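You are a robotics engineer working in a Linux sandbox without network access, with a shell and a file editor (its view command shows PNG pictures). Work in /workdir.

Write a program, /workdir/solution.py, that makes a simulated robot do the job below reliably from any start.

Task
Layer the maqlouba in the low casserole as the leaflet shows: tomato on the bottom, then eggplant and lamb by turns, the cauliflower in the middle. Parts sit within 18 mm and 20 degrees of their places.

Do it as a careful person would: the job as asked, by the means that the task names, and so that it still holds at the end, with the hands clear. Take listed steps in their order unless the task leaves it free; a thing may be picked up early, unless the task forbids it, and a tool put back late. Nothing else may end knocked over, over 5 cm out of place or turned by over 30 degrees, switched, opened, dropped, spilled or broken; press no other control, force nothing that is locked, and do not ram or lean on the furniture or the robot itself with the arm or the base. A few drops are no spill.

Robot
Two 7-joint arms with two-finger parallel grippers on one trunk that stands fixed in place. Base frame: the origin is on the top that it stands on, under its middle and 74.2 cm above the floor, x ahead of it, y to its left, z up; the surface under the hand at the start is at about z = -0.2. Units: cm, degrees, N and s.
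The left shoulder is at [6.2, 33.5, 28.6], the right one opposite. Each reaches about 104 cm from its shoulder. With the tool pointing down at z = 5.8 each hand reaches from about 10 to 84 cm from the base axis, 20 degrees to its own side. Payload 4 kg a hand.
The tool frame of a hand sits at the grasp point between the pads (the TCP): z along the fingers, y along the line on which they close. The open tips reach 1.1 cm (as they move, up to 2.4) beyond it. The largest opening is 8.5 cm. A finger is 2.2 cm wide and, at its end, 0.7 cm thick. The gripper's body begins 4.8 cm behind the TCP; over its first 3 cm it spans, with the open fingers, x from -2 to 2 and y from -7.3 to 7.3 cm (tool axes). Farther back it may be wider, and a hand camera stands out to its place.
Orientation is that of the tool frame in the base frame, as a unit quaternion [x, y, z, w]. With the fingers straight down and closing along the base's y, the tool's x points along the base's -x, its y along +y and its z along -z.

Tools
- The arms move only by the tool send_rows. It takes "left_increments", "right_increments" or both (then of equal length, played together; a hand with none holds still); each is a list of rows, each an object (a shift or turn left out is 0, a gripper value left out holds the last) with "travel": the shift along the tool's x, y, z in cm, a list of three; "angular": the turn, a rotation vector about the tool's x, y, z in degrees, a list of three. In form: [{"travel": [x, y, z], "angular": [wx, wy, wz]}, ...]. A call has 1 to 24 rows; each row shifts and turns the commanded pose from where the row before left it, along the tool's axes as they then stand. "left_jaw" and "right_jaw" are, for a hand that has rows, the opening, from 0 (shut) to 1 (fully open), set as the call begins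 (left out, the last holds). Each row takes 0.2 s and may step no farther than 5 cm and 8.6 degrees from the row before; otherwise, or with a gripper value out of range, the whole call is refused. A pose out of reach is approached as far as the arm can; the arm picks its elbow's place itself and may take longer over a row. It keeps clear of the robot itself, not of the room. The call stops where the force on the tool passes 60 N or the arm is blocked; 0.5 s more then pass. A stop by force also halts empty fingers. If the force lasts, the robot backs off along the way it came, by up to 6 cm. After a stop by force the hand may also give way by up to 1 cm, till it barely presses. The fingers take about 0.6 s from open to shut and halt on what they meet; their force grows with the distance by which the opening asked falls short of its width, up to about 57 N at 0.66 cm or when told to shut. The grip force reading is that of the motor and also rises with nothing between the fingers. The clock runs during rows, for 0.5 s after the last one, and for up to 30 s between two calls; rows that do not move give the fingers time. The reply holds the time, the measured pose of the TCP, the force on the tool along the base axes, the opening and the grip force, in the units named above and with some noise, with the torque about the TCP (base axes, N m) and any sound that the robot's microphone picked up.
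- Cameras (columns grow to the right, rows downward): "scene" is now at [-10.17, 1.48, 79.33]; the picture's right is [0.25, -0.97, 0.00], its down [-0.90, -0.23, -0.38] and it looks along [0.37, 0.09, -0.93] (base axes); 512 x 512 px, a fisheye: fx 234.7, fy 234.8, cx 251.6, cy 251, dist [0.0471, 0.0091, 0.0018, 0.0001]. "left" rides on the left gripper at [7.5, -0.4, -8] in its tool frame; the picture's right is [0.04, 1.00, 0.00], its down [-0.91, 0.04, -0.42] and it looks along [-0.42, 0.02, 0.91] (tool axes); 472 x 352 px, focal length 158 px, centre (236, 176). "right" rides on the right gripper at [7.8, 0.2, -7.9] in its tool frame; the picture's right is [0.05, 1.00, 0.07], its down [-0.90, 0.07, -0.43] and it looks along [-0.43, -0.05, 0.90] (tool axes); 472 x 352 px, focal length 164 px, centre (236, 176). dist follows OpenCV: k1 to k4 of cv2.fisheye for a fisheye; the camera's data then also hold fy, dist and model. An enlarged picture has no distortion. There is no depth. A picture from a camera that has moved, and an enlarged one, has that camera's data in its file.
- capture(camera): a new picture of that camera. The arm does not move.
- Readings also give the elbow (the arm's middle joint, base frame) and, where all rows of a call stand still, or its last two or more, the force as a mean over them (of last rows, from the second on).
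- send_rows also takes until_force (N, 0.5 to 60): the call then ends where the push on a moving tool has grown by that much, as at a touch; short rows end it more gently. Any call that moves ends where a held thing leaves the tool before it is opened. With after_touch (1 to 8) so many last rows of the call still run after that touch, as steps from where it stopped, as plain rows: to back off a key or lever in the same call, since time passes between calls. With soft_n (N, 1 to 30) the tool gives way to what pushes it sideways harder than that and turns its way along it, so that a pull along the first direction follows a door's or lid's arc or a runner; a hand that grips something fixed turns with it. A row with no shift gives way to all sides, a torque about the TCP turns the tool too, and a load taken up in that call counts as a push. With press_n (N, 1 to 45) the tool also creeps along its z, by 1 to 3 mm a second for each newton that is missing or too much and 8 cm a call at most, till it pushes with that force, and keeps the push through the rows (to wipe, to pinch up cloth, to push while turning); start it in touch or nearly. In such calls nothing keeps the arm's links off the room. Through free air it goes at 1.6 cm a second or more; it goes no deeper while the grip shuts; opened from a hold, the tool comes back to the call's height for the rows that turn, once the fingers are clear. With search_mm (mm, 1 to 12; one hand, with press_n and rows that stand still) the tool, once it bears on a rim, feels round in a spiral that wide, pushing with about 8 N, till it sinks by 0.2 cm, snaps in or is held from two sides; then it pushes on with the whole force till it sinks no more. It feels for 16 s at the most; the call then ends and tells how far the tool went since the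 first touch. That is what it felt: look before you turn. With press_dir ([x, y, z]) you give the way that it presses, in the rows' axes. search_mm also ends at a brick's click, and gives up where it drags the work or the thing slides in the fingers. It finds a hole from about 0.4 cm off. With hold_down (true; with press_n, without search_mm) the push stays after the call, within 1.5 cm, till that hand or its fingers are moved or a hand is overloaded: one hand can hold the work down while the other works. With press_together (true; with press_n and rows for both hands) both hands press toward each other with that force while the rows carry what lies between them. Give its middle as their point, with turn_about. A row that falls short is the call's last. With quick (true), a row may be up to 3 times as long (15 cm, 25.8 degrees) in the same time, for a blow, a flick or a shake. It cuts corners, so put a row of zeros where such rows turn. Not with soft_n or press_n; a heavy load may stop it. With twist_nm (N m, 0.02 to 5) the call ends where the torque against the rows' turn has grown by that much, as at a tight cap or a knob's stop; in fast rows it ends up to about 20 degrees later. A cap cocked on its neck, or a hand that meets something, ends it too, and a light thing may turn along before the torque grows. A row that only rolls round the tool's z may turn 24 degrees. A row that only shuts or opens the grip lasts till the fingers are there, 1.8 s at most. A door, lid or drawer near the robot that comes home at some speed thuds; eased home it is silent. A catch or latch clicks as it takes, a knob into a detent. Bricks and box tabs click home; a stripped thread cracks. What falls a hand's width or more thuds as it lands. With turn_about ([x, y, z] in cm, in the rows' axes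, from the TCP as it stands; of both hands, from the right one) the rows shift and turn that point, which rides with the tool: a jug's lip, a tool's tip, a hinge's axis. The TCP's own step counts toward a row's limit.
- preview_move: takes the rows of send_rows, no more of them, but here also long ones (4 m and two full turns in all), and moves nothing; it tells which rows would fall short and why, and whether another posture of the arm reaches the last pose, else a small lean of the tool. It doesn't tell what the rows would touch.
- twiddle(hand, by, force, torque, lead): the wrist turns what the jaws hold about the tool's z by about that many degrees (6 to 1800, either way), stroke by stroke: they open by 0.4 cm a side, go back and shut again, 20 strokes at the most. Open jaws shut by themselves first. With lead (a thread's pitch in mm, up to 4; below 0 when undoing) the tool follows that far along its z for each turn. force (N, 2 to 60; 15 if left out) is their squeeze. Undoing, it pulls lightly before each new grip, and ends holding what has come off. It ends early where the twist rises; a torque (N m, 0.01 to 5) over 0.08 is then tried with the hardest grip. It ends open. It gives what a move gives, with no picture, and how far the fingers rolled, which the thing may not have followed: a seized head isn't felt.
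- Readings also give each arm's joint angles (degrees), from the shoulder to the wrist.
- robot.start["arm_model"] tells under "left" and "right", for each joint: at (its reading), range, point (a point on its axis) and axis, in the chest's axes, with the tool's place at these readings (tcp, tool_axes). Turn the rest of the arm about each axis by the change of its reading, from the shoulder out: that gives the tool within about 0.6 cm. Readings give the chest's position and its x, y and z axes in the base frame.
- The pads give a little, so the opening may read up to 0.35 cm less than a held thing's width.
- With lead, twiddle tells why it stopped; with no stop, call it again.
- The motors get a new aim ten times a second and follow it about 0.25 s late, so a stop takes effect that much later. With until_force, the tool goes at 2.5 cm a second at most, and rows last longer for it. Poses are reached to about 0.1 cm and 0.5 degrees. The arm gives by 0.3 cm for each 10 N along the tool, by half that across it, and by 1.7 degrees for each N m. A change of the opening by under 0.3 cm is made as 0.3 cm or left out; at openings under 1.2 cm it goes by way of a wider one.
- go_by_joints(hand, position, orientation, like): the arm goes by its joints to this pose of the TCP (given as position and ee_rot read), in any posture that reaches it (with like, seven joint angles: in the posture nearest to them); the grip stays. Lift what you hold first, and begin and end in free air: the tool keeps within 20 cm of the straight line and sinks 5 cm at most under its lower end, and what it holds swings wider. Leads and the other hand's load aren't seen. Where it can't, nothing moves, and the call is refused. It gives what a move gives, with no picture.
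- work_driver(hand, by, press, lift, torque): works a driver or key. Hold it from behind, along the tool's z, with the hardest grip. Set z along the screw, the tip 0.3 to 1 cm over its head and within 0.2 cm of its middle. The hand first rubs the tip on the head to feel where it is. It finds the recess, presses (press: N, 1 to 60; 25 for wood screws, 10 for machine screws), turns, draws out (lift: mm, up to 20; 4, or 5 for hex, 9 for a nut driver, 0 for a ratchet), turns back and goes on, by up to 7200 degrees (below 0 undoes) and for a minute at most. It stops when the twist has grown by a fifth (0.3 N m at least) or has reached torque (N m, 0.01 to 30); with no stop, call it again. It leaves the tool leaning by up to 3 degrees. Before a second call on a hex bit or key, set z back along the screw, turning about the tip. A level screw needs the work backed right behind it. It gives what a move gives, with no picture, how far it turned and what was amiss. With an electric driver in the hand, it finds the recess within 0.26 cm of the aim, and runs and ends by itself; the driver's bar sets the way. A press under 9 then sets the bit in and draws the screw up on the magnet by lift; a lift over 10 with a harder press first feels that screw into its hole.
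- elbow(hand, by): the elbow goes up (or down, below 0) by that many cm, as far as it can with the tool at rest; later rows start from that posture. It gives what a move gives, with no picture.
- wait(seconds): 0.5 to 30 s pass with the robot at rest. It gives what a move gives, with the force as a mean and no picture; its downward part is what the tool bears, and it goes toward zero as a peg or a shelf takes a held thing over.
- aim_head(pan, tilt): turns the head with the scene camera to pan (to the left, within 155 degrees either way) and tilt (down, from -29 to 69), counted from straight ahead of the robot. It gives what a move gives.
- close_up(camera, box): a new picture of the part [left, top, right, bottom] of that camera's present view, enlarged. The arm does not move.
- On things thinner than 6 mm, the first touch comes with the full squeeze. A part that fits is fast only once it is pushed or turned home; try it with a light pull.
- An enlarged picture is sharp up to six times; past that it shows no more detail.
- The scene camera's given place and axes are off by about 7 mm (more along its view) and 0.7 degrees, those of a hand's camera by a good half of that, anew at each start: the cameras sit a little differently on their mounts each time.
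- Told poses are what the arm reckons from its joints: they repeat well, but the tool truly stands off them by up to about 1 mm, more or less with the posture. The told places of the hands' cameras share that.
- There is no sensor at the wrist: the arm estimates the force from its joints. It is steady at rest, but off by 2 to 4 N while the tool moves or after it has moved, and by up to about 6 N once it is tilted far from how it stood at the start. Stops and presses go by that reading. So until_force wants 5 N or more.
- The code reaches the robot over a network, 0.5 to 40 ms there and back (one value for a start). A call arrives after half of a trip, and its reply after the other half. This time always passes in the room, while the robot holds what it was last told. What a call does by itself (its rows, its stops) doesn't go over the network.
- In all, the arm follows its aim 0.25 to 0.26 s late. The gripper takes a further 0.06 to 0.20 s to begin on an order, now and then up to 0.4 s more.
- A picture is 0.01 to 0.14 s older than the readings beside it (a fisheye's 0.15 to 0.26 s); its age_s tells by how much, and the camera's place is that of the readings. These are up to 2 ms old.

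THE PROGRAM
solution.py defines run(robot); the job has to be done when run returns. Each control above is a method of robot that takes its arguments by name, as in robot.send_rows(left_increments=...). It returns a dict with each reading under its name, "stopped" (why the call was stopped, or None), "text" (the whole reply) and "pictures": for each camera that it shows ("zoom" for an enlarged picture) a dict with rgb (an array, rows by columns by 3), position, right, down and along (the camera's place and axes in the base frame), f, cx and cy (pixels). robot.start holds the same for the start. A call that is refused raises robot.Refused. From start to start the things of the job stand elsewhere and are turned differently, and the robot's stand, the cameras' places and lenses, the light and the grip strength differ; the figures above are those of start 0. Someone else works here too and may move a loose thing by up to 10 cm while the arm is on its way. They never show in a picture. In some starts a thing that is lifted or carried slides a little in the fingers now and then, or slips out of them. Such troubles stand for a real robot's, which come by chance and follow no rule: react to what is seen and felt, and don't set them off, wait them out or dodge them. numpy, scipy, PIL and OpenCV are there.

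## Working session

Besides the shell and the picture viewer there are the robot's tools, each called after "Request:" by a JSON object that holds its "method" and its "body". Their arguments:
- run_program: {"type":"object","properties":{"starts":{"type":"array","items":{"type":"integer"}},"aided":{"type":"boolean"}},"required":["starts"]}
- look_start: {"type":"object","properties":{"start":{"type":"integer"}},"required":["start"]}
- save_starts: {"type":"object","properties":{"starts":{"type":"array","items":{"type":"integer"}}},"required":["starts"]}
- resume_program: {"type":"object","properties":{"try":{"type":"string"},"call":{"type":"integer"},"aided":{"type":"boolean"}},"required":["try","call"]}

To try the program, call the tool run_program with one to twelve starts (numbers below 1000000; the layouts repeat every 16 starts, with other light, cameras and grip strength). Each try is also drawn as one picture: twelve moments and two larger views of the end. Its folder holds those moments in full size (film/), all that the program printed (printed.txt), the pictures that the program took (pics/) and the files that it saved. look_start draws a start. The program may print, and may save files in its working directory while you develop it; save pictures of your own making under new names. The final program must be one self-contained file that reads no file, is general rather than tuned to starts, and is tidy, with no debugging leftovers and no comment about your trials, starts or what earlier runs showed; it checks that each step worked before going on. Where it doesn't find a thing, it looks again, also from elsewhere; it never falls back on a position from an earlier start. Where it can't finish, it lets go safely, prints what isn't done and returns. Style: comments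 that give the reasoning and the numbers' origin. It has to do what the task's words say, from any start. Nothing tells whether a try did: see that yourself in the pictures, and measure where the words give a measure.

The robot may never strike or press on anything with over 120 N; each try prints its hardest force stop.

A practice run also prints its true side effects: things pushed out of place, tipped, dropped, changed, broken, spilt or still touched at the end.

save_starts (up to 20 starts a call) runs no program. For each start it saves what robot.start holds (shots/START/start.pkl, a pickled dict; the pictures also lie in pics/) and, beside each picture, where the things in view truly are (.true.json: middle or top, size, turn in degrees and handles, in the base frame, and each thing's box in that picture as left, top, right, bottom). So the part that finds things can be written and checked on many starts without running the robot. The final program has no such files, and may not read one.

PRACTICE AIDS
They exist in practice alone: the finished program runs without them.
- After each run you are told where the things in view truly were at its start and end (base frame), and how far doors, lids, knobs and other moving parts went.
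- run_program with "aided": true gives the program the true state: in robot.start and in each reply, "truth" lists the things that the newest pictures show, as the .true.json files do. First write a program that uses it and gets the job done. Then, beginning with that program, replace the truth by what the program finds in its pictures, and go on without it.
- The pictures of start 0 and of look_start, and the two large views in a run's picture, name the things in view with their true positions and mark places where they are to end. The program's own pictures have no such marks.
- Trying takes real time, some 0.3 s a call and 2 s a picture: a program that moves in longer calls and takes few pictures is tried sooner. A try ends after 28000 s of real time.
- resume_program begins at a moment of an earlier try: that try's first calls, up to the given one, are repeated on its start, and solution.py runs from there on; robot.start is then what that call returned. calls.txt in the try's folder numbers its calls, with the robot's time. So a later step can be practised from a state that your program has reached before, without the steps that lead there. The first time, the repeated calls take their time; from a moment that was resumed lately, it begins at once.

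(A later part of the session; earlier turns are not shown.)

Request:
{"method": "run_program", "body": {"starts": [136,137,138,139,140,141,142,143,144,145,146,147]}}

```text
start 136: the program ran to its end; ended at 791 s after 490 calls; force stops 0; side effects: none; picture: runs/047_start136/film.png
truly, at the start (base frame, cm): low casserole middle [36.0, -3.7, 3.7], turned -96.0 degrees; tomato slice middle [39.1, -31.8, 1.3], turned 78.0 degrees; tomato slice middle [13.8, -18.5, 0.1], turned 143.0 degrees; tomato slice middle [50.7, -32.4, 1.3], turned -14.0 degrees; tomato slice middle [37.8, -53.6, 0.1], turned -25.0 degrees; tomato slice middle [43.7, -38.8, 1.3], turned 69.0 degrees; tomato slice middle [16.8, -40.8, 0.1], turned 122.0 degrees; tomato slice middle [48.6, -45.2, 1.3], turned -141.0 degrees; eggplant slice middle [43.1, 23.9, 1.5], turned -40.0 degrees; lamb chunk middle [16.8, 22.8, 1.1], turned 0.0 degrees; eggplant slice middle [15.4, 15.0, 0.3], turned 74.0 degrees; lamb chunk middle [29.7, 33.2, 1.1], turned -158.0 degrees; eggplant slice middle [40.0, 33.6, 0.3], turned 123.0 degrees; lamb chunk middle [50.7, 21.6, 1.1], turned 36.0 degrees; cauliflower floret middle [24.0, 15.1, 2.4], turned 49.0 degrees; leaflet middle [64.9, -3.2, 12.8], turned -82.0 degrees
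truly, at the end (base frame, cm): low casserole middle [36.0, -3.7, 3.7], turned -96.0 degrees; tomato slice middle [42.2, -0.8, 0.6], turned 57.0 degrees; tomato slice middle [30.3, 0.3, 0.6], turned 18.0 degrees; tomato slice middle [36.1, -3.7, 0.6], turned -20.0 degrees; tomato slice middle [29.5, -6.6, 0.6], turned -121.0 degrees; tomato slice middle [41.6, -7.7, 0.6], turned 33.0 degrees; tomato slice middle [36.6, 3.4, 0.6], turned 73.0 degrees; tomato slice middle [35.1, -10.5, 0.6], turned -133.0 degrees; eggplant slice middle [33.3, 2.6, 2.0], turned -47.0 degrees; lamb chunk middle [38.5, -9.0, 2.8], turned 25.0 degrees; eggplant slice middle [32.0, -9.1, 2.0], turned 142.0 degrees; lamb chunk middle [29.9, -3.0, 2.8], turned -95.0 degrees; eggplant slice middle [42.4, -4.2, 2.0], turned 147.0 degrees; lamb chunk middle [39.4, 0.9, 2.8], turned -36.0 degrees; cauliflower floret middle [36.2, -3.5, 2.9], turned 147.0 degrees; small serving board middle [33.2, 19.0, 0.1], turned -83.0 degrees

start 137: the program ran to its end; ended at 885 s after 520 calls; force stops 0; side effects: none; picture: runs/047_start137/film.png
truly, at the start (base frame, cm): low casserole middle [29.0, -21.2, 3.4], turned -89.0 degrees; tomato slice middle [0.5, -43.2, -0.2], turned -73.0 degrees; tomato slice middle [16.5, -39.6, 0.9], turned -123.0 degrees; tomato slice middle [37.2, -53.1, 0.9], turned 133.0 degrees; tomato slice middle [30.8, -47.1, 0.9], turned 114.0 degrees; tomato slice middle [34.0, -62.5, 0.9], turned 29.0 degrees; tomato slice middle [39.9, -39.6, 0.9], turned 147.0 degrees; tomato slice middle [45.1, -54.9, 0.9], turned -91.0 degrees; eggplant slice middle [9.5, 8.1, 0.5], turned -111.0 degrees; lamb chunk middle [29.9, 17.1, 0.8], turned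 -95.0 degrees; eggplant slice middle [11.6, -2.0, 0.8], turned -57.0 degrees; lamb chunk middle [14.7, 17.4, 0.8], turned 92.0 degrees; eggplant slice middle [37.1, 15.0, 0.7], turned -63.0 degrees; lamb chunk middle [27.2, -0.1, 1.9], turned -168.0 degrees; cauliflower floret middle [8.3, -10.9, 0.8], turned 117.0 degrees; white cutting board middle [30.8, -49.9, -0.3], turned -86.0 degrees
truly, at the end (base frame, cm): low casserole middle [28.7, -21.2, 3.4], turned -89.0 degrees; tomato slice middle [28.8, -28.4, 0.3], turned 138.0 degrees; tomato slice middle [22.6, -24.9, 0.3], turned -63.0 degrees; tomato slice middle [34.9, -24.6, 0.3], turned 95.0 degrees; tomato slice middle [22.6, -17.8, 0.3], turned -171.0 degrees; tomato slice middle [28.7, -21.2, 0.3], turned 29.0 degrees; tomato slice middle [28.5, -14.1, 0.3], turned -152.0 degrees; tomato slice middle [34.8, -17.5, 0.3], turned -120.0 degrees; eggplant slice middle [25.2, -15.6, 1.7], turned -154.0 degrees; lamb chunk middle [31.9, -26.6, 2.5], turned -149.0 degrees; eggplant slice middle [25.3, -27.1, 1.7], turned -25.0 degrees; lamb chunk middle [22.5, -21.5, 2.5], turned -89.0 degrees; eggplant slice middle [35.4, -21.1, 1.7], turned -47.0 degrees; lamb chunk middle [31.7, -16.3, 2.5], turned 152.0 degrees; cauliflower floret middle [29.0, -20.5, 2.6], turned 171.0 degrees; white cutting board middle [30.8, -49.9, -0.3], turned -86.0 degrees

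start 138: the program ran to its end; ended at 842 s after 516 calls; force stops 0; side effects: none; picture: runs/047_start138/film.png
truly, at the start (base frame, cm): low casserole middle [44.8, -22.8, 3.6], turned -58.0 degrees; tomato slice middle [35.9, -46.1, 0.4], turned -22.0 degrees; tomato slice middle [42.1, -57.1, 0.4], turned 78.0 degrees; tomato slice middle [58.7, -69.0, 0.4], turned -9.0 degrees; tomato slice middle [79.3, -52.2, 1.2], turned 77.0 degrees; tomato slice middle [61.5, -40.8, 1.6], turned -126.0 degrees; tomato slice middle [20.3, -2.5, 1.6], turned -149.0 degrees; tomato slice middle [77.0, -39.4, 1.6], turned 172.0 degrees; eggplant slice middle [8.6, -12.9, 0.5], turned -122.0 degrees; lamb chunk middle [23.0, -19.5, 2.5], turned 41.0 degrees; eggplant slice middle [70.1, -30.8, 1.7], turned -80.0 degrees; lamb chunk middle [26.8, -12.7, 2.5], turned 38.0 degrees; eggplant slice middle [35.3, 11.0, 0.5], turned 162.0 degrees; lamb chunk middle [16.2, 3.2, 1.2], turned -175.0 degrees; cauliflower floret middle [35.9, 0.6, 2.6], turned -97.0 degrees; leaflet middle [62.4, 0.5, 13.1], turned -45.0 degrees
truly, at the end (base frame, cm): low casserole middle [44.8, -22.9, 3.6], turned -58.0 degrees; tomato slice middle [38.1, -23.0, 0.8], turned -21.0 degrees; tomato slice middle [41.5, -17.5, 0.8], turned 125.0 degrees; tomato slice middle [48.2, -28.3, 0.8], turned 8.0 degrees; tomato slice middle [41.7, -28.7, 0.8], turned 4.0 degrees; tomato slice middle [51.2, -22.7, 0.8], turned -125.0 degrees; tomato slice middle [44.9, -22.8, 0.8], turned -161.0 degrees; tomato slice middle [47.8, -17.3, 0.8], turned -111.0 degrees; eggplant slice middle [45.0, -28.8, 2.1], turned -60.0 degrees; lamb chunk middle [49.2, -25.2, 2.8], turned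 -115.0 degrees; eggplant slice middle [49.7, -19.8, 2.1], turned -3.0 degrees; lamb chunk middle [40.5, -25.5, 2.8], turned 122.0 degrees; eggplant slice middle [39.8, -20.1, 2.1], turned 133.0 degrees; lamb chunk middle [44.7, -17.4, 2.8], turned 180.0 degrees; cauliflower floret middle [44.4, -22.8, 2.9], turned -109.0 degrees

start 139: the program ran to its end; ended at 940 s after 574 calls; force stops 0; side effects: none; picture: runs/047_start139/film.png
truly, at the start (base frame, cm): low casserole middle [38.2, -28.3, 3.4], turned -88.0 degrees; tomato slice middle [48.8, -46.8, 1.2], turned -94.0 degrees; tomato slice middle [29.3, -78.6, 0.0], turned 45.0 degrees; tomato slice middle [45.9, -69.2, 1.2], turned 74.0 degrees; tomato slice middle [41.5, -56.3, 1.2], turned -99.0 degrees; tomato slice middle [30.3, -57.6, 1.2], turned 163.0 degrees; eggplant slice middle [31.4, 10.1, 0.2], turned -148.0 degrees; lamb chunk middle [26.8, -2.1, 2.1], turned 34.0 degrees; eggplant slice middle [51.7, 0.4, 0.2], turned -82.0 degrees; lamb chunk middle [17.5, -11.0, 0.9], turned 162.0 degrees; eggplant slice middle [47.5, -10.9, 1.4], turned -64.0 degrees; lamb chunk middle [20.1, 2.0, 0.9], turned 2.0 degrees; cauliflower floret middle [43.0, 10.8, 1.0], turned 160.0 degrees; small serving board middle [36.2, -3.5, 0.0], turned -86.0 degrees; white cutting board middle [40.7, -57.1, 0.0], turned -89.0 degrees; leaflet middle [65.3, -26.6, 12.7], turned -86.0 degrees
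truly, at the end (base frame, cm): low casserole middle [38.3, -28.2, 3.4], turned -88.0 degrees; tomato slice middle [38.0, -21.5, 0.5], turned 124.0 degrees; tomato slice middle [38.6, -34.8, 0.5], turned -46.0 degrees; tomato slice middle [44.1, -31.2, 0.5], turned 45.0 degrees; tomato slice middle [32.6, -25.1, 0.5], turned 82.0 degrees; tomato slice middle [43.9, -24.8, 0.5], turned 77.0 degrees; tomato slice middle [38.5, -28.2, 0.5], turned -97.0 degrees; tomato slice middle [33.0, -31.6, 0.5], turned -121.0 degrees; eggplant slice middle [35.5, -33.6, 1.8], turned -147.0 degrees; lamb chunk middle [41.3, -32.2, 2.5], turned 35.0 degrees; eggplant slice middle [34.9, -23.0, 1.8], turned -125.0 degrees; lamb chunk middle [32.2, -28.5, 2.5], turned 91.0 degrees; eggplant slice middle [44.5, -27.9, 1.8], turned -75.0 degrees; lamb chunk middle [41.0, -23.2, 2.5], turned -25.0 degrees; cauliflower floret middle [38.1, -28.1, 2.6], turned -153.0 degrees; white cutting board middle [40.7, -57.1, 0.0], turned -89.0 degrees
Trying again: stopped in row 16 (right hand): the held thing left the tool; the commanded pose is now the measured one.
Trying again: the tomato isn't in the fingers.
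Trying again: no more tomato was in sight.

start 140: the program ran to its end; ended at 859 s after 539 calls; force stops 0; side effects: none; picture: runs/047_start140/film.png
truly, at the start (base frame, cm): low casserole middle [31.9, 0.2, 3.9], turned -81.0 degrees; tomato slice middle [56.8, -27.5, 0.4], turned 54.0 degrees; tomato slice middle [31.7, -47.3, 0.4], turned 164.0 degrees; tomato slice middle [23.2, -37.1, 1.6], turned -104.0 degrees; tomato slice middle [28.2, 17.1, 1.6], turned -148.0 degrees; tomato slice middle [43.0, -41.4, 1.6], turned -85.0 degrees; tomato slice middle [40.3, -25.1, 1.6], turned -72.0 degrees; tomato slice middle [21.6, -29.1, 1.3], turned 15.0 degrees; eggplant slice middle [55.2, 29.6, 0.5], turned -168.0 degrees; lamb chunk middle [24.6, 37.1, 1.3], turned 1.0 degrees; eggplant slice middle [35.0, 26.3, 1.8], turned 150.0 degrees; lamb chunk middle [13.1, 14.5, 1.3], turned -159.0 degrees; eggplant slice middle [33.7, -19.3, 1.8], turned 103.0 degrees; lamb chunk middle [26.3, 29.7, 2.6], turned 142.0 degrees; cauliflower floret middle [15.3, 32.8, 1.4], turned -118.0 degrees; leaflet middle [60.2, 2.8, 13.0], turned -83.0 degrees
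truly, at the end (base frame, cm): low casserole middle [31.9, 0.2, 3.9], turned -81.0 degrees; tomato slice middle [38.3, -2.2, 0.9], turned 92.0 degrees; tomato slice middle [26.5, -3.9, 0.9], turned 112.0 degrees; tomato slice middle [25.5, 2.8, 0.9], turned -110.0 degrees; tomato slice middle [30.9, 6.8, 0.9], turned -154.0 degrees; tomato slice middle [33.0, -6.6, 0.9], turned -77.0 degrees; tomato slice middle [32.0, 0.4, 0.9], turned -78.0 degrees; tomato slice middle [37.9, 4.6, 0.9], turned -172.0 degrees; eggplant slice middle [38.4, 1.2, 2.2], turned -85.0 degrees; lamb chunk middle [26.3, -0.8, 3.1], turned -82.0 degrees; eggplant slice middle [27.8, 5.3, 2.2], turned 174.0 degrees; lamb chunk middle [35.8, -4.8, 3.1], turned -141.0 degrees; eggplant slice middle [29.6, -5.8, 2.2], turned 96.0 degrees; lamb chunk middle [34.1, 5.3, 3.1], turned 160.0 degrees; cauliflower floret middle [32.3, 0.4, 3.1], turned -77.0 degrees; white cutting board middle [35.3, -29.1, 0.4], turned -93.0 degrees
Trying again: the lamb isn't where it was.

start 141: the program ran to its end; ended at 816 s after 509 calls; force stops 0; side effects: none; picture: runs/047_start141/film.png
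truly, at the start (base frame, cm): low casserole middle [32.3, -15.1, 3.1], turned -79.0 degrees; tomato slice middle [23.1, -41.7, 1.0], turned -76.0 degrees; tomato slice middle [11.0, -48.0, -0.3], turned 154.0 degrees; tomato slice middle [17.5, -59.4, 0.9], turned 20.0 degrees; tomato slice middle [32.1, -42.2, 1.0], turned 34.0 degrees; tomato slice middle [10.1, -23.1, -0.3], turned 2.0 degrees; tomato slice middle [40.9, -39.9, 1.0], turned -85.0 degrees; tomato slice middle [33.2, -52.6, 1.0], turned 8.0 degrees; eggplant slice middle [16.3, 11.9, -0.1], turned 157.0 degrees; lamb chunk middle [35.9, 1.7, 1.9], turned 107.0 degrees; eggplant slice middle [27.3, 15.3, 1.1], turned -37.0 degrees; lamb chunk middle [26.6, 4.6, 1.9], turned -15.0 degrees; eggplant slice middle [38.7, 22.6, -0.1], turned -83.0 degrees; lamb chunk middle [11.3, -5.6, 0.7], turned 88.0 degrees; cauliflower floret middle [48.4, 14.0, 1.1], turned -127.0 degrees; small serving board middle [32.6, 8.0, -0.2], turned -92.0 degrees
truly, at the end (base frame, cm): low casserole middle [32.3, -15.1, 3.1], turned -79.0 degrees; tomato slice middle [25.9, -13.0, 0.2], turned -50.0 degrees; tomato slice middle [33.7, -21.8, 0.2], turned -60.0 degrees; tomato slice middle [31.1, -8.6, 0.2], turned 118.0 degrees; tomato slice middle [27.4, -19.6, 0.2], turned 31.0 degrees; tomato slice middle [37.2, -10.8, 0.2], turned -45.0 degrees; tomato slice middle [32.5, -15.1, 0.2], turned -87.0 degrees; tomato slice middle [38.8, -17.3, 0.2], turned -26.0 degrees; eggplant slice middle [30.2, -21.0, 1.5], turned -146.0 degrees; lamb chunk middle [34.2, -10.0, 2.3], turned 165.0 degrees; eggplant slice middle [28.4, -10.3, 1.5], turned -26.0 degrees; lamb chunk middle [26.8, -16.2, 2.3], turned -82.0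 degrees; eggplant slice middle [38.5, -13.9, 1.5], turned -101.0 degrees; lamb chunk middle [36.0, -19.3, 2.3], turned 40.0 degrees; cauliflower floret middle [32.2, -15.1, 2.4], turned 155.0 degrees; white cutting board middle [32.6, -48.6, -0.2], turned -92.0 degrees

start 142: the program ran to its end; ended at 891 s after 525 calls; force stops 0; side effects: none; picture: runs/047_start142/film.png
truly, at the start (base frame, cm): low casserole middle [37.5, 8.4, 4.1], turned -93.0 degrees; tomato slice middle [39.6, 38.3, 1.6], turned 45.0 degrees; tomato slice middle [14.6, -12.8, 0.4], turned 79.0 degrees; tomato slice middle [16.4, -36.7, 0.4], turned -120.0 degrees; tomato slice middle [28.0, -14.6, 1.6], turned -81.0 degrees; tomato slice middle [32.2, -32.1, 1.6], turned 161.0 degrees; tomato slice middle [44.8, -14.0, 1.6], turned -72.0 degrees; tomato slice middle [48.8, -27.3, 1.6], turned 91.0 degrees; eggplant slice middle [49.7, 45.4, 0.6], turned 81.0 degrees; lamb chunk middle [19.7, 39.9, 1.4], turned -118.0 degrees; eggplant slice middle [18.4, 32.0, 0.6], turned -15.0 degrees; lamb chunk middle [56.3, 38.9, 1.4], turned -85.0 degrees; eggplant slice middle [39.3, -24.7, 1.7], turned 104.0 degrees; lamb chunk middle [37.3, 44.8, 1.4], turned 179.0 degrees; cauliflower floret middle [27.1, 46.3, 1.5], turned -3.0 degrees; white cutting board middle [35.7, -21.1, 0.4], turned -97.0 degrees
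truly, at the end (base frame, cm): low casserole middle [37.5, 8.4, 4.1], turned -93.0 degrees; tomato slice middle [37.9, 15.5, 0.9], turned 42.0 degrees; tomato slice middle [31.5, 12.3, 0.9], turned -12.0 degrees; tomato slice middle [44.0, 11.7, 0.9], turned 85.0 degrees; tomato slice middle [31.3, 5.1, 0.9], turned -145.0 degrees; tomato slice middle [43.5, 4.5, 0.9], turned -112.0 degrees; tomato slice middle [37.5, 8.5, 0.9], turned -75.0 degrees; tomato slice middle [37.3, 1.3, 0.9], turned 87.0 degrees; eggplant slice middle [34.5, 14.6, 2.4], turned 78.0 degrees; lamb chunk middle [31.1, 8.7, 3.2], turned -93.0 degrees; eggplant slice middle [33.7, 2.8, 2.4], turned 42.0 degrees; lamb chunk middle [41.2, 14.2, 3.2], turned -32.0 degrees; eggplant slice middle [44.2, 8.1, 2.4], turned 116.0 degrees; lamb chunk middle [40.4, 2.7, 3.2], turned -153.0 degrees; cauliflower floret middle [37.7, 8.5, 3.3], turned 39.0 degrees; white cutting board middle [35.8, -21.1, 0.4], turned -97.0 degrees
Trying again: stopped in row 2 (right hand): the arm was blocked (hand on something outside); the commanded pose is now the measured one.
Trying again: stopped in row 2 (right hand): the arm was blocked (hand on something outside); the commanded pose is now the measured one.
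Trying again: stopped in row 2 (right hand): the arm was blocked (hand on something outside); the commanded pose is now the measured one.
Trying again: stopped in row 3 (right hand): the arm was blocked (hand on something outside); the commanded pose is now the measured one.
Trying again: stopped in row 2 (right hand): the arm was blocked (hand on something outside); the commanded pose is now the measured one.
Trying again: the lamb isn't where it was.

start 143: the program ran to its end; ended at 801 s after 495 calls; force stops 0; side effects: none; picture: runs/047_start143/film.png
truly, at the start (base frame, cm): low casserole middle [32.9, 0.8, 3.9], turned -80.0 degrees; tomato slice middle [25.5, -28.1, 1.6], turned -148.0 degrees; tomato slice middle [16.4, -33.8, 0.4], turned -95.0 degrees; tomato slice middle [29.0, 32.9, 1.6], turned -58.0 degrees; tomato slice middle [6.4, -14.4, 0.4], turned 129.0 degrees; tomato slice middle [36.4, -47.0, 0.4], turned -93.0 degrees; tomato slice middle [22.4, 29.9, 1.6], turned 57.0 degrees; tomato slice middle [45.2, -34.5, 1.6], turned 9.0 degrees; eggplant slice middle [35.9, -22.8, 1.7], turned -104.0 degrees; lamb chunk middle [30.7, 21.7, 2.6], turned 4.0 degrees; eggplant slice middle [39.1, 21.0, 1.7], turned 55.0 degrees; lamb chunk middle [46.9, 20.2, 2.6], turned -152.0 degrees; eggplant slice middle [45.6, -25.1, 1.7], turned -124.0 degrees; lamb chunk middle [15.9, 18.4, 1.3], turned 70.0 degrees; cauliflower floret middle [51.2, 33.1, 1.4], turned -71.0 degrees; leaflet middle [63.1, 1.6, 13.0], turned -88.0 degrees
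truly, at the end (base frame, cm): low casserole middle [32.9, 0.8, 3.9], turned -80.0 degrees; tomato slice middle [27.6, -3.8, 0.9], turned -138.0 degrees; tomato slice middle [39.7, -1.7, 0.9], turned 64.0 degrees; tomato slice middle [31.7, 7.7, 0.9], turned -62.0 degrees; tomato slice middle [26.3, 3.3, 0.9], turned 94.0 degrees; tomato slice middle [34.2, -6.0, 0.9], turned -102.0 degrees; tomato slice middle [38.3, 5.4, 0.9], turned -38.0 degrees; tomato slice middle [32.9, 0.8, 0.9], turned 4.0 degrees; eggplant slice middle [30.7, -5.3, 2.3], turned -109.0 degrees; lamb chunk middle [35.2, 7.1, 3.1], turned -20.0 degrees; eggplant slice middle [28.6, 5.8, 2.3], turned 50.0 degrees; lamb chunk middle [36.7, -3.7, 3.1], turned -139.0 degrees; eggplant slice middle [39.2, 2.0, 2.3], turned -114.0 degrees; lamb chunk middle [27.0, -0.2, 3.1], turned 98.0 degrees; cauliflower floret middle [32.9, 0.6, 3.1], turned -75.0 degrees; white cutting board middle [35.7, -27.0, 0.4], turned -86.0 degrees
Trying again: stopped in row 2 (left hand): the held thing left the tool; the commanded pose is now the measured one.

start 144: the program ran to its end; ended at 1032 s after 582 calls; force stops 0; side effects: none; picture: runs/047_start144/film.png
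truly, at the start (base frame, cm): low casserole middle [34.5, -5.5, 4.0], turned -87.0 degrees; tomato slice middle [59.4, -31.8, 0.4], turned -49.0 degrees; tomato slice middle [21.8, -42.0, 1.5], turned 49.0 degrees; tomato slice middle [40.8, -44.1, 1.5], turned -97.0 degrees; tomato slice middle [10.0, 2.0, 0.4], turned -76.0 degrees; tomato slice middle [28.9, -27.7, 1.5], turned 124.0 degrees; tomato slice middle [41.2, -32.0, 1.5], turned 76.0 degrees; tomato slice middle [20.5, -28.2, 1.5], turned -12.0 degrees; eggplant slice middle [16.3, 30.4, 0.5], turned 168.0 degrees; lamb chunk middle [18.8, 15.4, 2.6], turned -10.0 degrees; eggplant slice middle [34.3, 21.8, 1.8], turned -114.0 degrees; lamb chunk middle [24.5, 17.6, 2.6], turned -149.0 degrees; eggplant slice middle [43.8, 31.8, 1.7], turned -156.0 degrees; lamb chunk middle [29.2, 34.1, 1.4], turned -47.0 degrees; cauliflower floret middle [41.8, 14.8, 2.7], turned 30.0 degrees; leaflet middle [61.4, -4.2, 13.0], turned -87.0 degrees
truly, at the end (base frame, cm): low casserole middle [34.5, -5.5, 4.0], turned -87.0 degrees; tomato slice middle [40.7, -8.7, 0.9], turned -122.0 degrees; tomato slice middle [28.2, -2.3, 0.9], turned 8.0 degrees; tomato slice middle [34.9, -12.6, 0.9], turned -80.0 degrees; tomato slice middle [28.5, -9.3, 0.9], turned -73.0 degrees; tomato slice middle [33.6, 1.6, 0.9], turned -27.0 degrees; tomato slice middle [34.8, -5.7, 0.9], turned 79.0 degrees; tomato slice middle [41.6, -2.5, 0.9], turned 138.0 degrees; eggplant slice middle [31.1, -11.3, 2.3], turned -130.0 degrees; lamb chunk middle [28.6, -5.7, 3.1], turned 91.0 degrees; eggplant slice middle [41.0, -5.2, 2.3], turned -69.0 degrees; lamb chunk middle [38.0, -0.4, 2.5], turned 165.0 degrees; eggplant slice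 middle [30.8, 0.2, 2.3], turned -148.0 degrees; lamb chunk middle [37.7, -10.4, 3.1], turned 29.0 degrees; cauliflower floret middle [34.5, -5.6, 3.2], turned -14.0 degrees; white cutting board middle [32.0, -38.5, 0.3], turned -91.0 degrees
Trying again: stopped in row 1 (right hand): the held thing left the tool; the commanded pose is now the measured one.
Trying again: the tomato isn't in the fingers.
Trying again: the lamb isn't in the fingers.

start 145: the program ran to its end; ended at 763 s after 458 calls; force stops 0; side effects: none; picture: runs/047_start145/film.png
truly, at the start (base frame, cm): low casserole middle [39.2, -27.9, 3.5], turned -91.0 degrees; tomato slice middle [30.4, -45.2, 1.2], turned -149.0 degrees; tomato slice middle [28.7, -76.0, 0.0], turned 11.0 degrees; tomato slice middle [43.9, -62.9, 1.2], turned 41.0 degrees; tomato slice middle [32.0, -61.3, 1.2], turned -97.0 degrees; tomato slice middle [24.1, -5.6, 1.2], turned -102.0 degrees; tomato slice middle [51.8, -59.4, 1.2], turned 25.0 degrees; eggplant slice middle [50.3, -47.3, 1.4], turned 56.0 degrees; lamb chunk middle [17.6, -9.7, 1.0], turned -80.0 degrees; eggplant slice middle [52.0, 7.2, 0.2], turned 44.0 degrees; lamb chunk middle [32.3, -3.8, 2.2], turned 52.0 degrees; eggplant slice middle [47.4, -10.9, 1.3], turned 172.0 degrees; lamb chunk middle [28.4, 4.6, 2.2], turned 162.0 degrees; cauliflower floret middle [42.1, 13.3, 1.0], turned 69.0 degrees; white cutting board middle [41.0, -55.5, 0.0], turned -82.0 degrees; leaflet middle [66.1, -24.6, 12.7], turned -86.0 degrees
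truly, at the end (base frame, cm): low casserole middle [39.3, -27.9, 3.5], turned -91.0 degrees; tomato slice middle [39.2, -21.4, 0.5], turned 88.0 degrees; tomato slice middle [45.2, -24.6, 0.5], turned 97.0 degrees; tomato slice middle [33.3, -31.2, 0.5], turned -36.0 degrees; tomato slice middle [45.1, -31.5, 0.5], turned -5.0 degrees; tomato slice middle [39.4, -27.9, 0.5], turned -98.0 degrees; tomato slice middle [33.5, -24.4, 0.5], turned -118.0 degrees; tomato slice middle [39.1, -34.7, 0.5], turned -51.0 degrees; eggplant slice middle [45.6, -28.1, 1.9], turned 70.0 degrees; lamb chunk middle [42.1, -32.8, 2.7], turned -151.0 degrees; eggplant slice middle [35.9, -33.4, 1.9], turned 43.0 degrees; lamb chunk middle [33.7, -27.7, 2.7], turned 88.0 degrees; eggplant slice middle [36.1, -22.2, 1.9], turned 111.0 degrees; lamb chunk middle [42.3, -23.2, 2.7], turned 148.0 degrees; cauliflower floret middle [39.3, -27.9, 2.7], turned -7.0 degrees; white cutting board middle [41.0, -55.5, 0.0], turned -82.0 degrees

start 146: the program ran to its end; ended at 831 s after 499 calls; force stops 0; side effects: none; picture: runs/047_start146/film.png
truly, at the start (base frame, cm): low casserole middle [34.9, -9.9, 3.8], turned -103.0 degrees; tomato slice middle [13.2, -20.8, 0.4], turned -75.0 degrees; tomato slice middle [27.6, -42.3, 1.7], turned 45.0 degrees; tomato slice middle [30.7, -33.9, 1.7], turned -177.0 degrees; tomato slice middle [33.9, -52.7, 1.7], turned -113.0 degrees; tomato slice middle [43.5, -31.3, 1.7], turned 173.0 degrees; tomato slice middle [46.6, -48.5, 1.7], turned 113.0 degrees; eggplant slice middle [18.3, 20.6, 1.3], turned -105.0 degrees; lamb chunk middle [22.9, 29.4, 1.3], turned 117.0 degrees; eggplant slice middle [34.6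, 28.0, 1.2], turned 80.0 degrees; lamb chunk middle [38.8, 13.6, 2.5], turned -174.0 degrees; eggplant slice middle [55.0, 21.3, 0.5], turned 93.0 degrees; lamb chunk middle [43.3, 25.5, 2.5], turned 168.0 degrees; cauliflower floret middle [25.0, 10.5, 2.6], turned -70.0 degrees; small serving board middle [33.4, 16.0, 0.4], turned -89.0 degrees; white cutting board middle [35.0, -42.7, 0.4], turned -93.0 degrees
truly, at the end (base frame, cm): low casserole middle [35.0, -9.8, 3.8], turned -103.0 degrees; tomato slice middle [33.5, -16.4, 0.9], turned -74.0 degrees; tomato slice middle [29.9, -5.3, 0.9], turned -168.0 degrees; tomato slice middle [28.7, -11.8, 0.9], turned 47.0 degrees; tomato slice middle [36.5, -3.5, 0.9], turned -175.0 degrees; tomato slice middle [41.2, -7.9, 0.9], turned -36.0 degrees; tomato slice middle [40.0, -14.5, 0.9], turned 176.0 degrees; tomato slice middle [35.0, -9.8, 0.9], turned 116.0 degrees; eggplant slice middle [32.9, -3.8, 2.2], turned -103.0 degrees; lamb chunk middle [36.4, -15.0, 3.0], turned 15.0 degrees; eggplant slice middle [30.7, -14.4, 2.2], turned 22.0 degrees; lamb chunk middle [29.5, -8.5, 3.0], turned -101.0 degrees; eggplant slice middle [40.9, -11.3, 2.2], turned 65.0 degrees; lamb chunk middle [38.9, -5.7, 3.0], turned 134.0 degrees; cauliflower floret middle [35.1, -10.2, 3.0], turned -67.0 degrees; white cutting board middle [35.0, -42.7, 0.4], turned -93.0 degrees

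start 147: the program ran to its end; ended at 808 s after 524 calls; force stops 0; side effects: none; picture: runs/047_start147/film.png
truly, at the start (base frame, cm): low casserole middle [36.1, -4.3, 3.3], turned -85.0 degrees; tomato slice middle [30.0, -31.3, 0.8], turned -176.0 degrees; tomato slice middle [15.6, -17.5, -0.3], turned -151.0 degrees; tomato slice middle [45.2, -41.1, 0.8], turned 158.0 degrees; tomato slice middle [37.7, -25.4, 0.8], turned -134.0 degrees; tomato slice middle [23.7, -53.9, -0.3], turned 178.0 degrees; tomato slice middle [47.6, -29.1, 0.8], turned 64.0 degrees; tomato slice middle [34.3, -39.4, 0.8], turned 31.0 degrees; eggplant slice middle [18.3, 19.8, 1.1], turned -176.0 degrees; lamb chunk middle [35.7, 18.0, 1.9], turned 61.0 degrees; eggplant slice middle [26.4, 33.0, -0.1], turned 82.0 degrees; lamb chunk middle [47.8, 30.7, 0.7], turned -166.0 degrees; eggplant slice middle [40.4, 30.1, 1.1], turned -129.0 degrees; lamb chunk middle [29.2, 22.9, 1.9], turned 10.0 degrees; cauliflower floret middle [29.5, 13.5, 2.0], turned 61.0 degrees; leaflet middle [64.1, -7.9, 12.4], turned -84.0 degrees
truly, at the end (base frame, cm): low casserole middle [36.2, -4.3, 3.3], turned -85.0 degrees; tomato slice middle [41.7, -0.5, 0.2], turned -140.0 degrees; tomato slice middle [35.3, 2.9, 0.2], turned 48.0 degrees; tomato slice middle [42.4, -7.2, 0.2], turned 133.0 degrees; tomato slice middle [29.7, -1.3, 0.2], turned -100.0 degrees; tomato slice middle [30.4, -8.4, 0.2], turned 168.0 degrees; tomato slice middle [36.0, -4.4, 0.2], turned 68.0 degrees; tomato slice middle [36.8, -11.1, 0.2], turned 51.0 degrees; eggplant slice middle [33.5, -10.1, 1.6], turned 114.0 degrees; lamb chunk middle [38.6, 0.7, 2.4], turned 154.0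 degrees; eggplant slice middle [32.5, 1.0, 1.6], turned 72.0 degrees; lamb chunk middle [39.8, -9.3, 2.4], turned -144.0 degrees; eggplant slice middle [42.6, -3.8, 1.6], turned -155.0 degrees; lamb chunk middle [31.0, -5.1, 2.4], turned -87.0 degrees; cauliflower floret middle [36.2, -4.6, 2.5], turned 126.0 degrees; white cutting board middle [37.8, -33.5, -0.3], turned -87.0 degrees
Trying again: stopped in row 1 (right hand): the held thing left the tool; the commanded pose is now the measured one.
Trying again: stopped in row 1 (right hand): the held thing left the tool; the commanded pose is now the measured one.
```

```bash
cd /workdir && ls runs/047_start144 runs/047_start144/film | head -40; ls runs/047_start144/pics | tail -30; cat runs/047_start144/printed.txt | cut -c1-300 | head; ls dev; grep -n -i "blocked" runs/047_start142/calls.txt | cut -c1-250
```

```text
runs/047_start144:
calls.txt
film
film.png
pics
printed.txt
solution.py

runs/047_start144/film:
00_0s.png
01_36s.png
02_81s.png
03_124s.png
04_177s.png
05_254s.png
06_322s.png
07_445s.png
08_622s.png
09_769s.png
10_907s.png
11_1032s.png
573_zoom.json
573_zoom.png
577_zoom.json
577_zoom.png
588_zoom.json
588_zoom.png
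591_zoom.json
591_zoom.png
592_left.json
592_left.png
599_zoom.json
599_zoom.png
601_zoom.json
601_zoom.png
603_zoom.json
603_zoom.png
605_zoom.json
605_zoom.png
608_zoom.json
608_zoom.png
623_zoom.json
623_zoom.png
625_zoom.json
625_zoom.png
626_left.json
626_left.png
633_zoom.json
633_zoom.png
635_zoom.json
635_zoom.png
Trying again: stopped in row 1 (right hand): the held thing left the tool; the commanded pose is now the measured one.
Trying again: the tomato isn't in the fingers.
Trying again: the lamb isn't in the fingers.
base.py
cal.pkl
col.npy
col.py
col2.pkl
col2.py
collect1.py
collect2.py
collect3.py
dropsim.py
ed.py
flo.pkl
flo9.pkl
grips.py
hand.py
kind.pkl
lamb.npy
lamb.pkl
lambstat.py
layouts.json
layouts.py
leaf.py
load.py
prep.py
spot1.py
sum.py
t_cal.py
t_drop.py
t_face.py
t_fit.py
t_flo.py
t_flo10.py
t_flo2.py
t_flo3.py
t_flo4.py
t_flo5.py
t_flo6.py
t_flo7.py
t_flo8.py
t_flo9.py
t_hand.py
t_hand2.py
t_ident.py
t_jaw.py
t_kind.py
t_lamb.py
t_loose.py
t_near.py
t_ov.py
t_pot.py
t_prof.py
t_shape.py
t_stats.py
t_stock.py
t_tune.py
t_wall.py
tl.sh
trace.py
why.py
worlds.pkl
worlds.py
x_base.py
x_drop.py
x_dropjob.py
x_grip.py
x_grip2.py
x_grip3.py
x_grip4.py
x_grip5.py
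x_jaw.py
```

View /workdir/runs/047_start144/film.png

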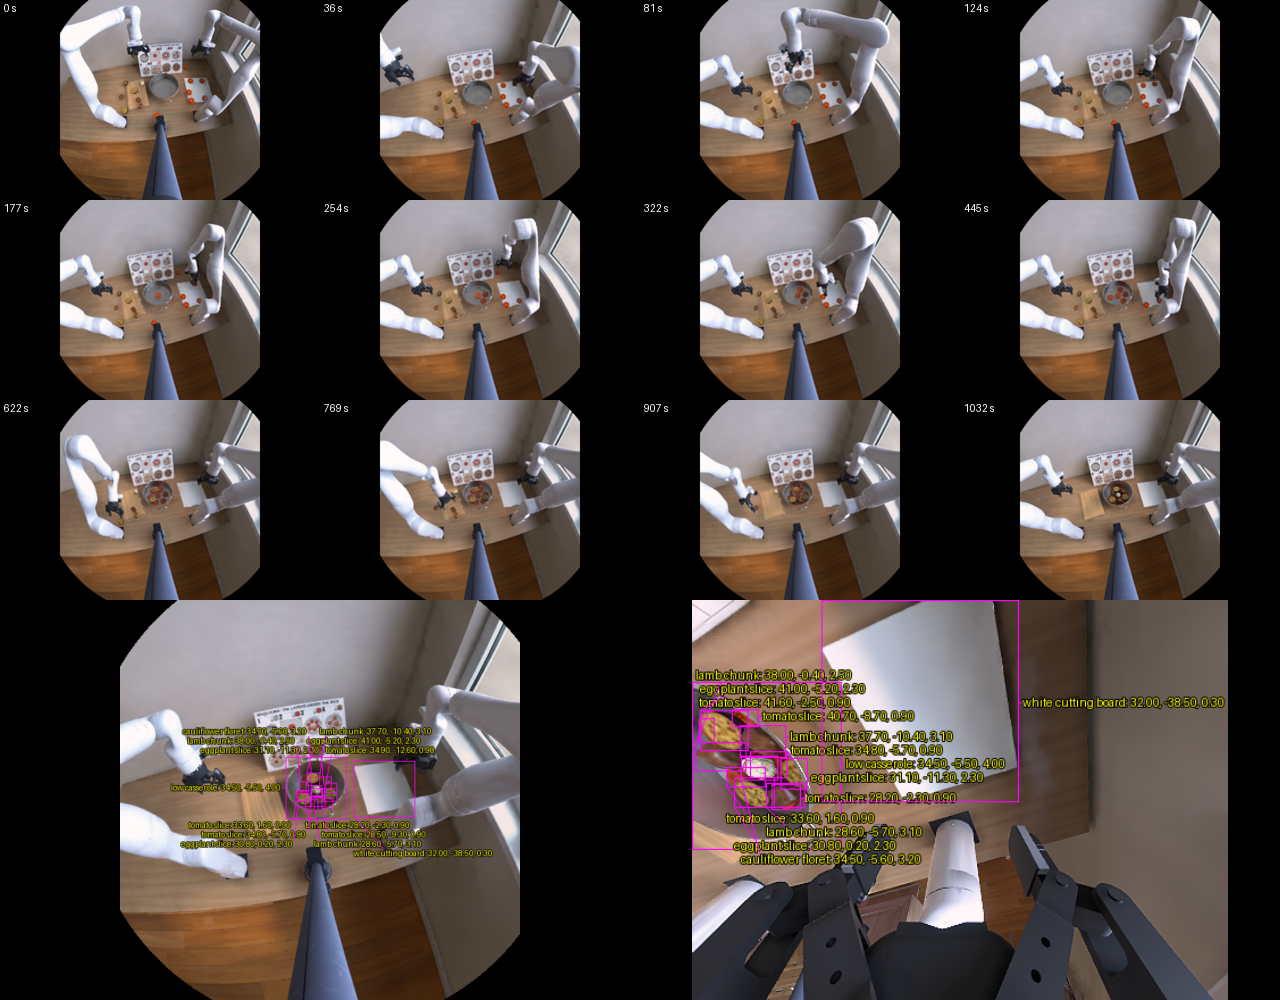

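```bash
cd /workdir && python - <<'E'
from PIL import Image
import glob
fs=sorted(glob.glob('runs/047_start144/pics/*zoom.png'))
print([f.split('/')[-1][:3] for f in fs])
ims=[Image.open(f'runs/047_start144/pics/{n}_zoom.png') for n in (633,635)]
print([i.size for i in ims])
W=sum(int(i.width*1.6) for i in ims);H=max(int(i.height*1.6) for i in ims)
o=Image.new('RGB',(W,H));x=0
for i in ims:
    i=i.resize((int(i.width*1.6),int(i.height*1.6)),Image.LANCZOS);o.paste(i,(x,0));x+=i.width
o.save('/tmp/a.png')
E
head -c 1500 runs/047_start142/calls.txt; wc -l runs/047_start142/calls.txt
```

```text
['013', '014', '015', '016', '017', '018', '019', '020', '021', '022', '026', '029', '031', '034', '036', '039', '051', '053', '056', '060', '062', '065', '074', '076', '080', '089', '092', '101', '103', '107', '109', '114', '123', '125', '135', '137', '139', '142', '148', '161', '163', '172', '174', '177', '179', '184', '193', '198', '207', '209', '211', '213', '218', '236', '244', '246', '250', '258', '263', '271', '273', '277', '279', '284', '287', '290', '292', '296', '304', '306', '315', '317', '319', '321', '324', '333', '336', '344', '346', '351', '353', '356', '367', '370', '378', '380', '382', '384', '387', '396', '398', '406', '408', '410', '412', '416', '430', '432', '441', '443', '445', '447', '450', '471', '479', '481', '484', '486', '490', '510', '512', '521', '524', '526', '528', '530', '532', '536', '551', '553', '561', '563', '565', '567', '570', '573', '577', '588', '591', '599', '601', '603', '605', '608', '623', '625', '633', '635']
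[(472, 352), (472, 352)]
1 5.3 s send_rows
2 6.7 s send_rows
3 10.6 s send_rows
4 16.0 s send_rows
5 17.3 s send_rows
6 21.0 s send_rows
7 22.1 s aim_head
8 22.1 s capture
9 24.6 s close_up
10 24.6 s close_up
11 24.6 s close_up
12 24.7 s close_up
13 24.7 s close_up
14 24.7 s close_up
15 24.8 s close_up
16 24.8 s close_up
17 24.9 s close_up
18 24.9 s close_up
19 28.9 s send_rows
20 42.1 s send_rows
21 42.2 s close_up
22 46.3 s send_rows
23 46.4 s close_up
24 50.5 s send_rows
25 50.5 s close_up
26 54.7 s send_rows
27 54.7 s close_up
28 58.8 s send_rows
29 58.9 s close_up
30 61.4 s send_rows
31 61.5 s close_up
32 64.8 s send_rows
33 66.3 s send_rows
34 69.6 s send_rows
35 70.6 s send_rows
36 73.1 s send_rows
37 75.8 s send_rows
38 84.2 s send_rows
39 88.9 s send_rows
40 89.0 s close_up
41 93.1 s send_rows
42 93.1 s close_up
43 97.3 s send_rows
44 97.3 s close_up
45 101.5 s send_rows
46 103.4 s elbow
47 103.4 s close_up
48 107.5 s send_rows
49 107.6 s close_up
50 110.1 s send_rows
51 110.1 s close_up
52 113.5 s send_rows
53 115.1 s send_rows
54 118.5 s send_rows
55 119.7 s send_rows
56 123.2 s send_rows
57 126.3 s send_rows
58 126.4 s close_up
59 129.2 s send_rows
60 129.2 s close_up
61 135.0 s send_rows
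62 136.1 s send_rows
63 136.1 s close_up
64 140.7 s send_rows
65 141.8 s send_rows
66 142.8 s send_rows
67 143.9 s send_rows
68 144.9 s wait
69 146.3 s send_rows
70 147.6 s send_rows
71 147.7 s close_up
72 151.2 s send_rows
73 151.2 s close_up
74 151.5 s capture
75 152.2 s send_rows
76 153.8 s send_rows
525 runs/047_start142/calls.txt
```

View /tmp/a.png

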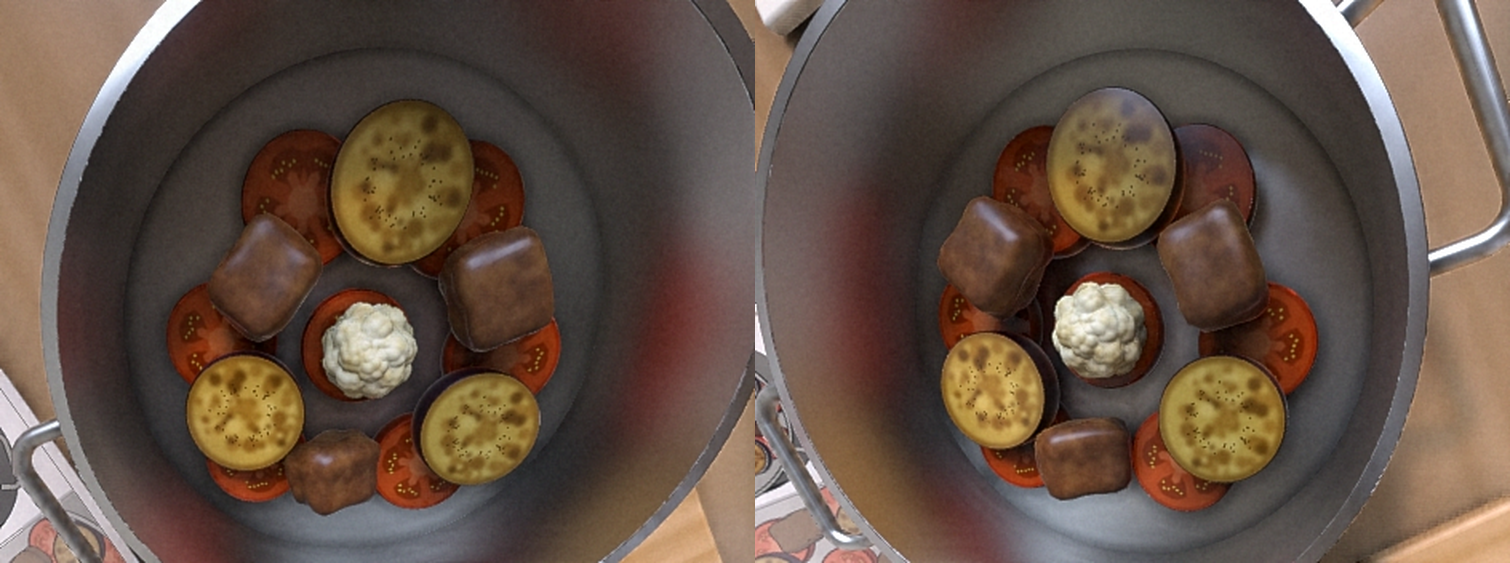

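```bash
cd /workdir && cat > dev/mont.py <<'E'
import sys,glob
from PIL import Image, ImageDraw
run=sys.argv[1]; cols=int(sys.argv[2]); sc=float(sys.argv[3]); ns=sys.argv[4:]
ims=[]
for n in ns:
    f=glob.glob(f'runs/{run}/pics/{int(n):03d}_*.png')[0]
    i=Image.open(f).convert('RGB'); i=i.resize((int(472*sc),int(352*sc)),Image.LANCZOS)
    ImageDraw.Draw(i).text((3,3),f.split('/')[-1][:-4],fill=(0,255,0)); ims.append(i)
w,h=ims[0].size
o=Image.new('RGB',(w*cols,h*((len(ims)+cols-1)//cols)))
for k,i in enumerate(ims): o.paste(i,(k%cols*w,k//cols*h))
o.save('/tmp/a.png')
E
python dev/mont.py 047_start144 5 0.68 304 315 317 367 370 378 380 406 408 441 479 510 521 524 561 563 573 577 599 601; cat dev/trace.py | head -120; cat dev/tl.sh
```

```text
# ---- development tracing (not part of the final program) ----
import sys, time, pickle, traceback
_run = run
def run(robot):
    real = sys.stdout
    sys.stdout = open('log.txt', 'w', buffering=1); np.set_printoptions(suppress=True, linewidth=220, precision=2)
    T = {}; REC = []; G = globals()
    def plain(o):
        if isinstance(o, (View, Piece, Pot, Leaflet)): return dict({k: plain(v) for k, v in o.__dict__.items()}, cls=type(o).__name__)
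        if isinstance(o, (list, tuple)): return [plain(v) for v in o]
        if isinstance(o, Arm): return o.side
        return o
    truth = []; now = [0]
    for n in ('capture', 'close_up', 'send_rows', 'elbow', 'wait'):
        def mk(f, n=n):
            def g(**k):
                r = f(**k); now[0] = r.get('time', now[0])
                if n in ('capture', 'close_up') and r.get('truth'): truth[:] = r['truth']
                if r.get('stopped') and 'as much as was asked' not in r['stopped']: print('   STOP', r['stopped'][:70], [(r[s + '_gripper_width'], r[s + '_finger_force']) for s in ('left', 'right') if s + '_increments' in k])
                if 'sound' in r['text'].lower(): print('   SOUND', [l for l in r['text'].split('\n') if 'sound' in l.lower()])
                return r
            return g
        setattr(robot, n, mk(getattr(robot, n)))
    def err(p):
        if p is None: return 'None'
        s = f'{p.kind[:4]} {p.centre} t{p.tilt:.0f} s{p.score:.2f}' + (' ledge' if p.ledge is not None else '')
        c = [t for t in truth if t['name'].startswith(p.kind)]
        if c:
            t = min(c, key=lambda t: norm(p.centre - t['centre'])); s += f" err {p.centre - t['centre']} T{t['tilt']}"
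        return s
    def hook(owner, name, after):
        f = owner[name] if isinstance(owner, dict) else getattr(owner, name)
        def g(*a, **k):
            t = time.process_time(); r = f(*a, **k); T[name] = T.get(name, 0) + time.process_time() - t; after(r, *a, **k); return r
        if isinstance(owner, dict): owner[name] = g
        else: setattr(owner, name, g)
    J = []
    hook(Job, '__init__', lambda r, j, *a: J.append(j))
    hook(Job, 'calibrate', lambda r, j, a: print('calibrate', a.side, j.world.pot, a.camera_error))
    hook(Job, 'take_stock', lambda r, j, *a: (REC.append(('stock', plain(a), plain(j.world.pot))), print('stock', j.world.leaflet, np.array(j.world.free), ' '.join(f'{p.kind[0]}({p.centre[0]:.0f},{p.centre[1]:.0f}){p.score*100:.0f}' for p in j.world.outside))))
    last = []
    hook(Gauge, '__init__', lambda r, g, v, p: last.__setitem__(slice(None), list(v)))
    hook(Job, 'inspect', lambda r, j, a, g: (REC.append(('inspect', plain([last, g, r, j.world.pot]), list(truth))), print(f'{now[0]:.0f}s inspect', a.side, g.kind[:4], g.centre, len(last), '->', err(r))))
    def pg(r, w, a, p):
        print('  grasp', r and f'c{r.cost:.2f} w{r.width:.1f} o{r.opening:.1f} lean{angle_between(r.axes[:, 2], -UP):.0f} dir{bearing(r.axes[:, 1]):.0f} held{r.held.centre} j{np.round(a.posture(r.position, r.axes)[2:])}')
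    hook(G, 'plan_grasp', pg)
    hook(G, 'plan_release', lambda r, w, a, h, wd, src=None, lim=0: src is None and print('  release', f'c{r.cost:.2f}', r.position, r.axes is not None and f'lean{angle_between(r.axes[:, 2], -UP):.0f} j{np.round(a.posture(r.position, r.axes)[2:])}'))
    def ih(r, v, h, sq):
        a = [a for a in J[0].arms if a.held is not None][0]
        REC.append(('hand', plain([[v], h, r, a.position, a.axes, sq]), list(truth)))
        print('  hand', r and f'd{r.centre - h.centre} r{turn_vector(r.axes @ h.axes.T).round()}', err(r and r.moved(a.position, a.axes)), f"w{a.opening - a.held_width:.2f} F{float(a.read('finger_force')):.1f}")
    hook(G, 'find_in_hand', ih)
    hook(Gauge, 'refine', lambda r, g, p, *a, **k: a and a[0] == (1, 1, 0.01) and (REC.append(('near', plain([g.views, p, r]), list(truth))), print('  near', r.centre - p.centre, f's{r.score:.2f}')))
    hook(Arm, 'feel_way_to', lambda r, a, p: r and print('  touched, left', round(r, 2), a.read('wrist_force')))
    hook(Arm, 'squeeze', lambda r, a, o: print(f"  jaws {o:.2f} -> {a.opening:.2f} F{float(a.read('finger_force')):.1f}", a.read('wrist_force')))
    hook(G, 'stands_still', lambda r, v, p: (REC.append(('still', plain([v, p, r]))), r or print('  POT?')))
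    hook(Job, 'locate_pot', lambda r, j, a: print('  locate_pot', r, j.world.pot))
    def rc(r, e, v, m):
        REC.append(('review', plain([e, v, m, r, J[0].world.pot]), list(truth)))
        pl = [p for _, p in J[0].world.pot.places()]
        print('  review', len(v), ' '.join(f"{p.kind[0]}{min(norm(p.centre - q.centre) for q in pl if q.kind == p.kind):.1f}/{p.score*100:.0f}" + ('' if any(in_place(p, q) for q in pl) else '!') for p in r[0]), 'MISSING ' * len(r[1]), '|', err(r[0][-1]) if r[0] else '')
    hook(G, 'recognise', rc)
    def dump(why, extra=None):
        w = J[0].world
        if w is None: return
        arms = [dict({k: plain(v) for k, v in a.__dict__.items() if k not in ('robot', 'readings')}, readings={k: v for k, v in a.readings.items() if k not in ('pictures', 'truth')}) for a in w.arms]
        REC.append(('world', why, arms, {k: plain(v) for k, v in w.__dict__.items() if k != 'arms'}, plain(extra), now[0]))
    def guard(owner, name):
        f = getattr(owner, name)
        def g(*a, **k):
            try: return f(*a, **k)
            except Setback as e:
                if not hasattr(e, 'told'):
                    e.told = 1; dump(name + ': ' + str(e), a[1:])
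                    if not isinstance(e, NoPath) or 'look' not in [x.name for x in traceback.extract_stack()]: print('   in', '>'.join(x.name for x in traceback.extract_stack() if x.name not in ('g', 'run', 'work', 'step') and 'solution' in x.filename), name, *(x.side for x in a if isinstance(x, Arm)), len(REC) - 1)
                raise
        setattr(owner, name, g)
    for o, n in ((World, 'route'), (Job, 'fly'), (Job, 'look'), (Job, 'pick'), (Job, 'lay_down')): guard(o, n)
    hook(Arm, 'follow', lambda r, a, p, *_, **k: r == 'the arm fell short' and print('   short', a.side, a.position, p[-1][0], len(p), a.read('joint angles'), [l for l in a.readings['text'].split('\n') if not l.startswith(('left_', 'right_', 'chest', 'head', 'time'))]))
    hook(Arm, 'unwind', lambda r, a: print('  unwound', a.side, a.read('joint angles'), a.readings['stopped'], a.polar()))
    t0 = time.time()
    try:
        _run(robot)
    except Exception:
        traceback.print_exc(file=sys.stdout); real.write(traceback.format_exc()[-900:])
    print('cpu', {k: round(v) for k, v in T.items() if v > 1}, round(time.process_time()), 'real', round(time.time() - t0))
    pickle.dump(REC, open('rec.pkl', 'wb'))
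    sys.stdout = real
#!/bin/bash
# tl.sh run start pattern n : the log from the pattern on, shortened
awk "/$3/{f=1} f" /workdir/runs/0$1_start$2/log.txt | grep -v "jaws\|  near\|locate_pot False" | sed -E 's/ +/ /g; s/\[ /[/g; s/ \]/]/g; s/ j\[[^]]*\]//; s/ [tel]0\.[0-9]\/[0-9]+ / /g; s/ [tel]0\.[0-9]\/[0-9]+ / /g; s/Trying again: /~/; s/([[ -][0-9]+\.[0-9])[0-9]/\1/g; s/ ledge//; s/ held\[[^]]*\]//; s/ d\[[^]]*\] r\[[^]]*\]//' | cut -c1-140 | head -$4
```

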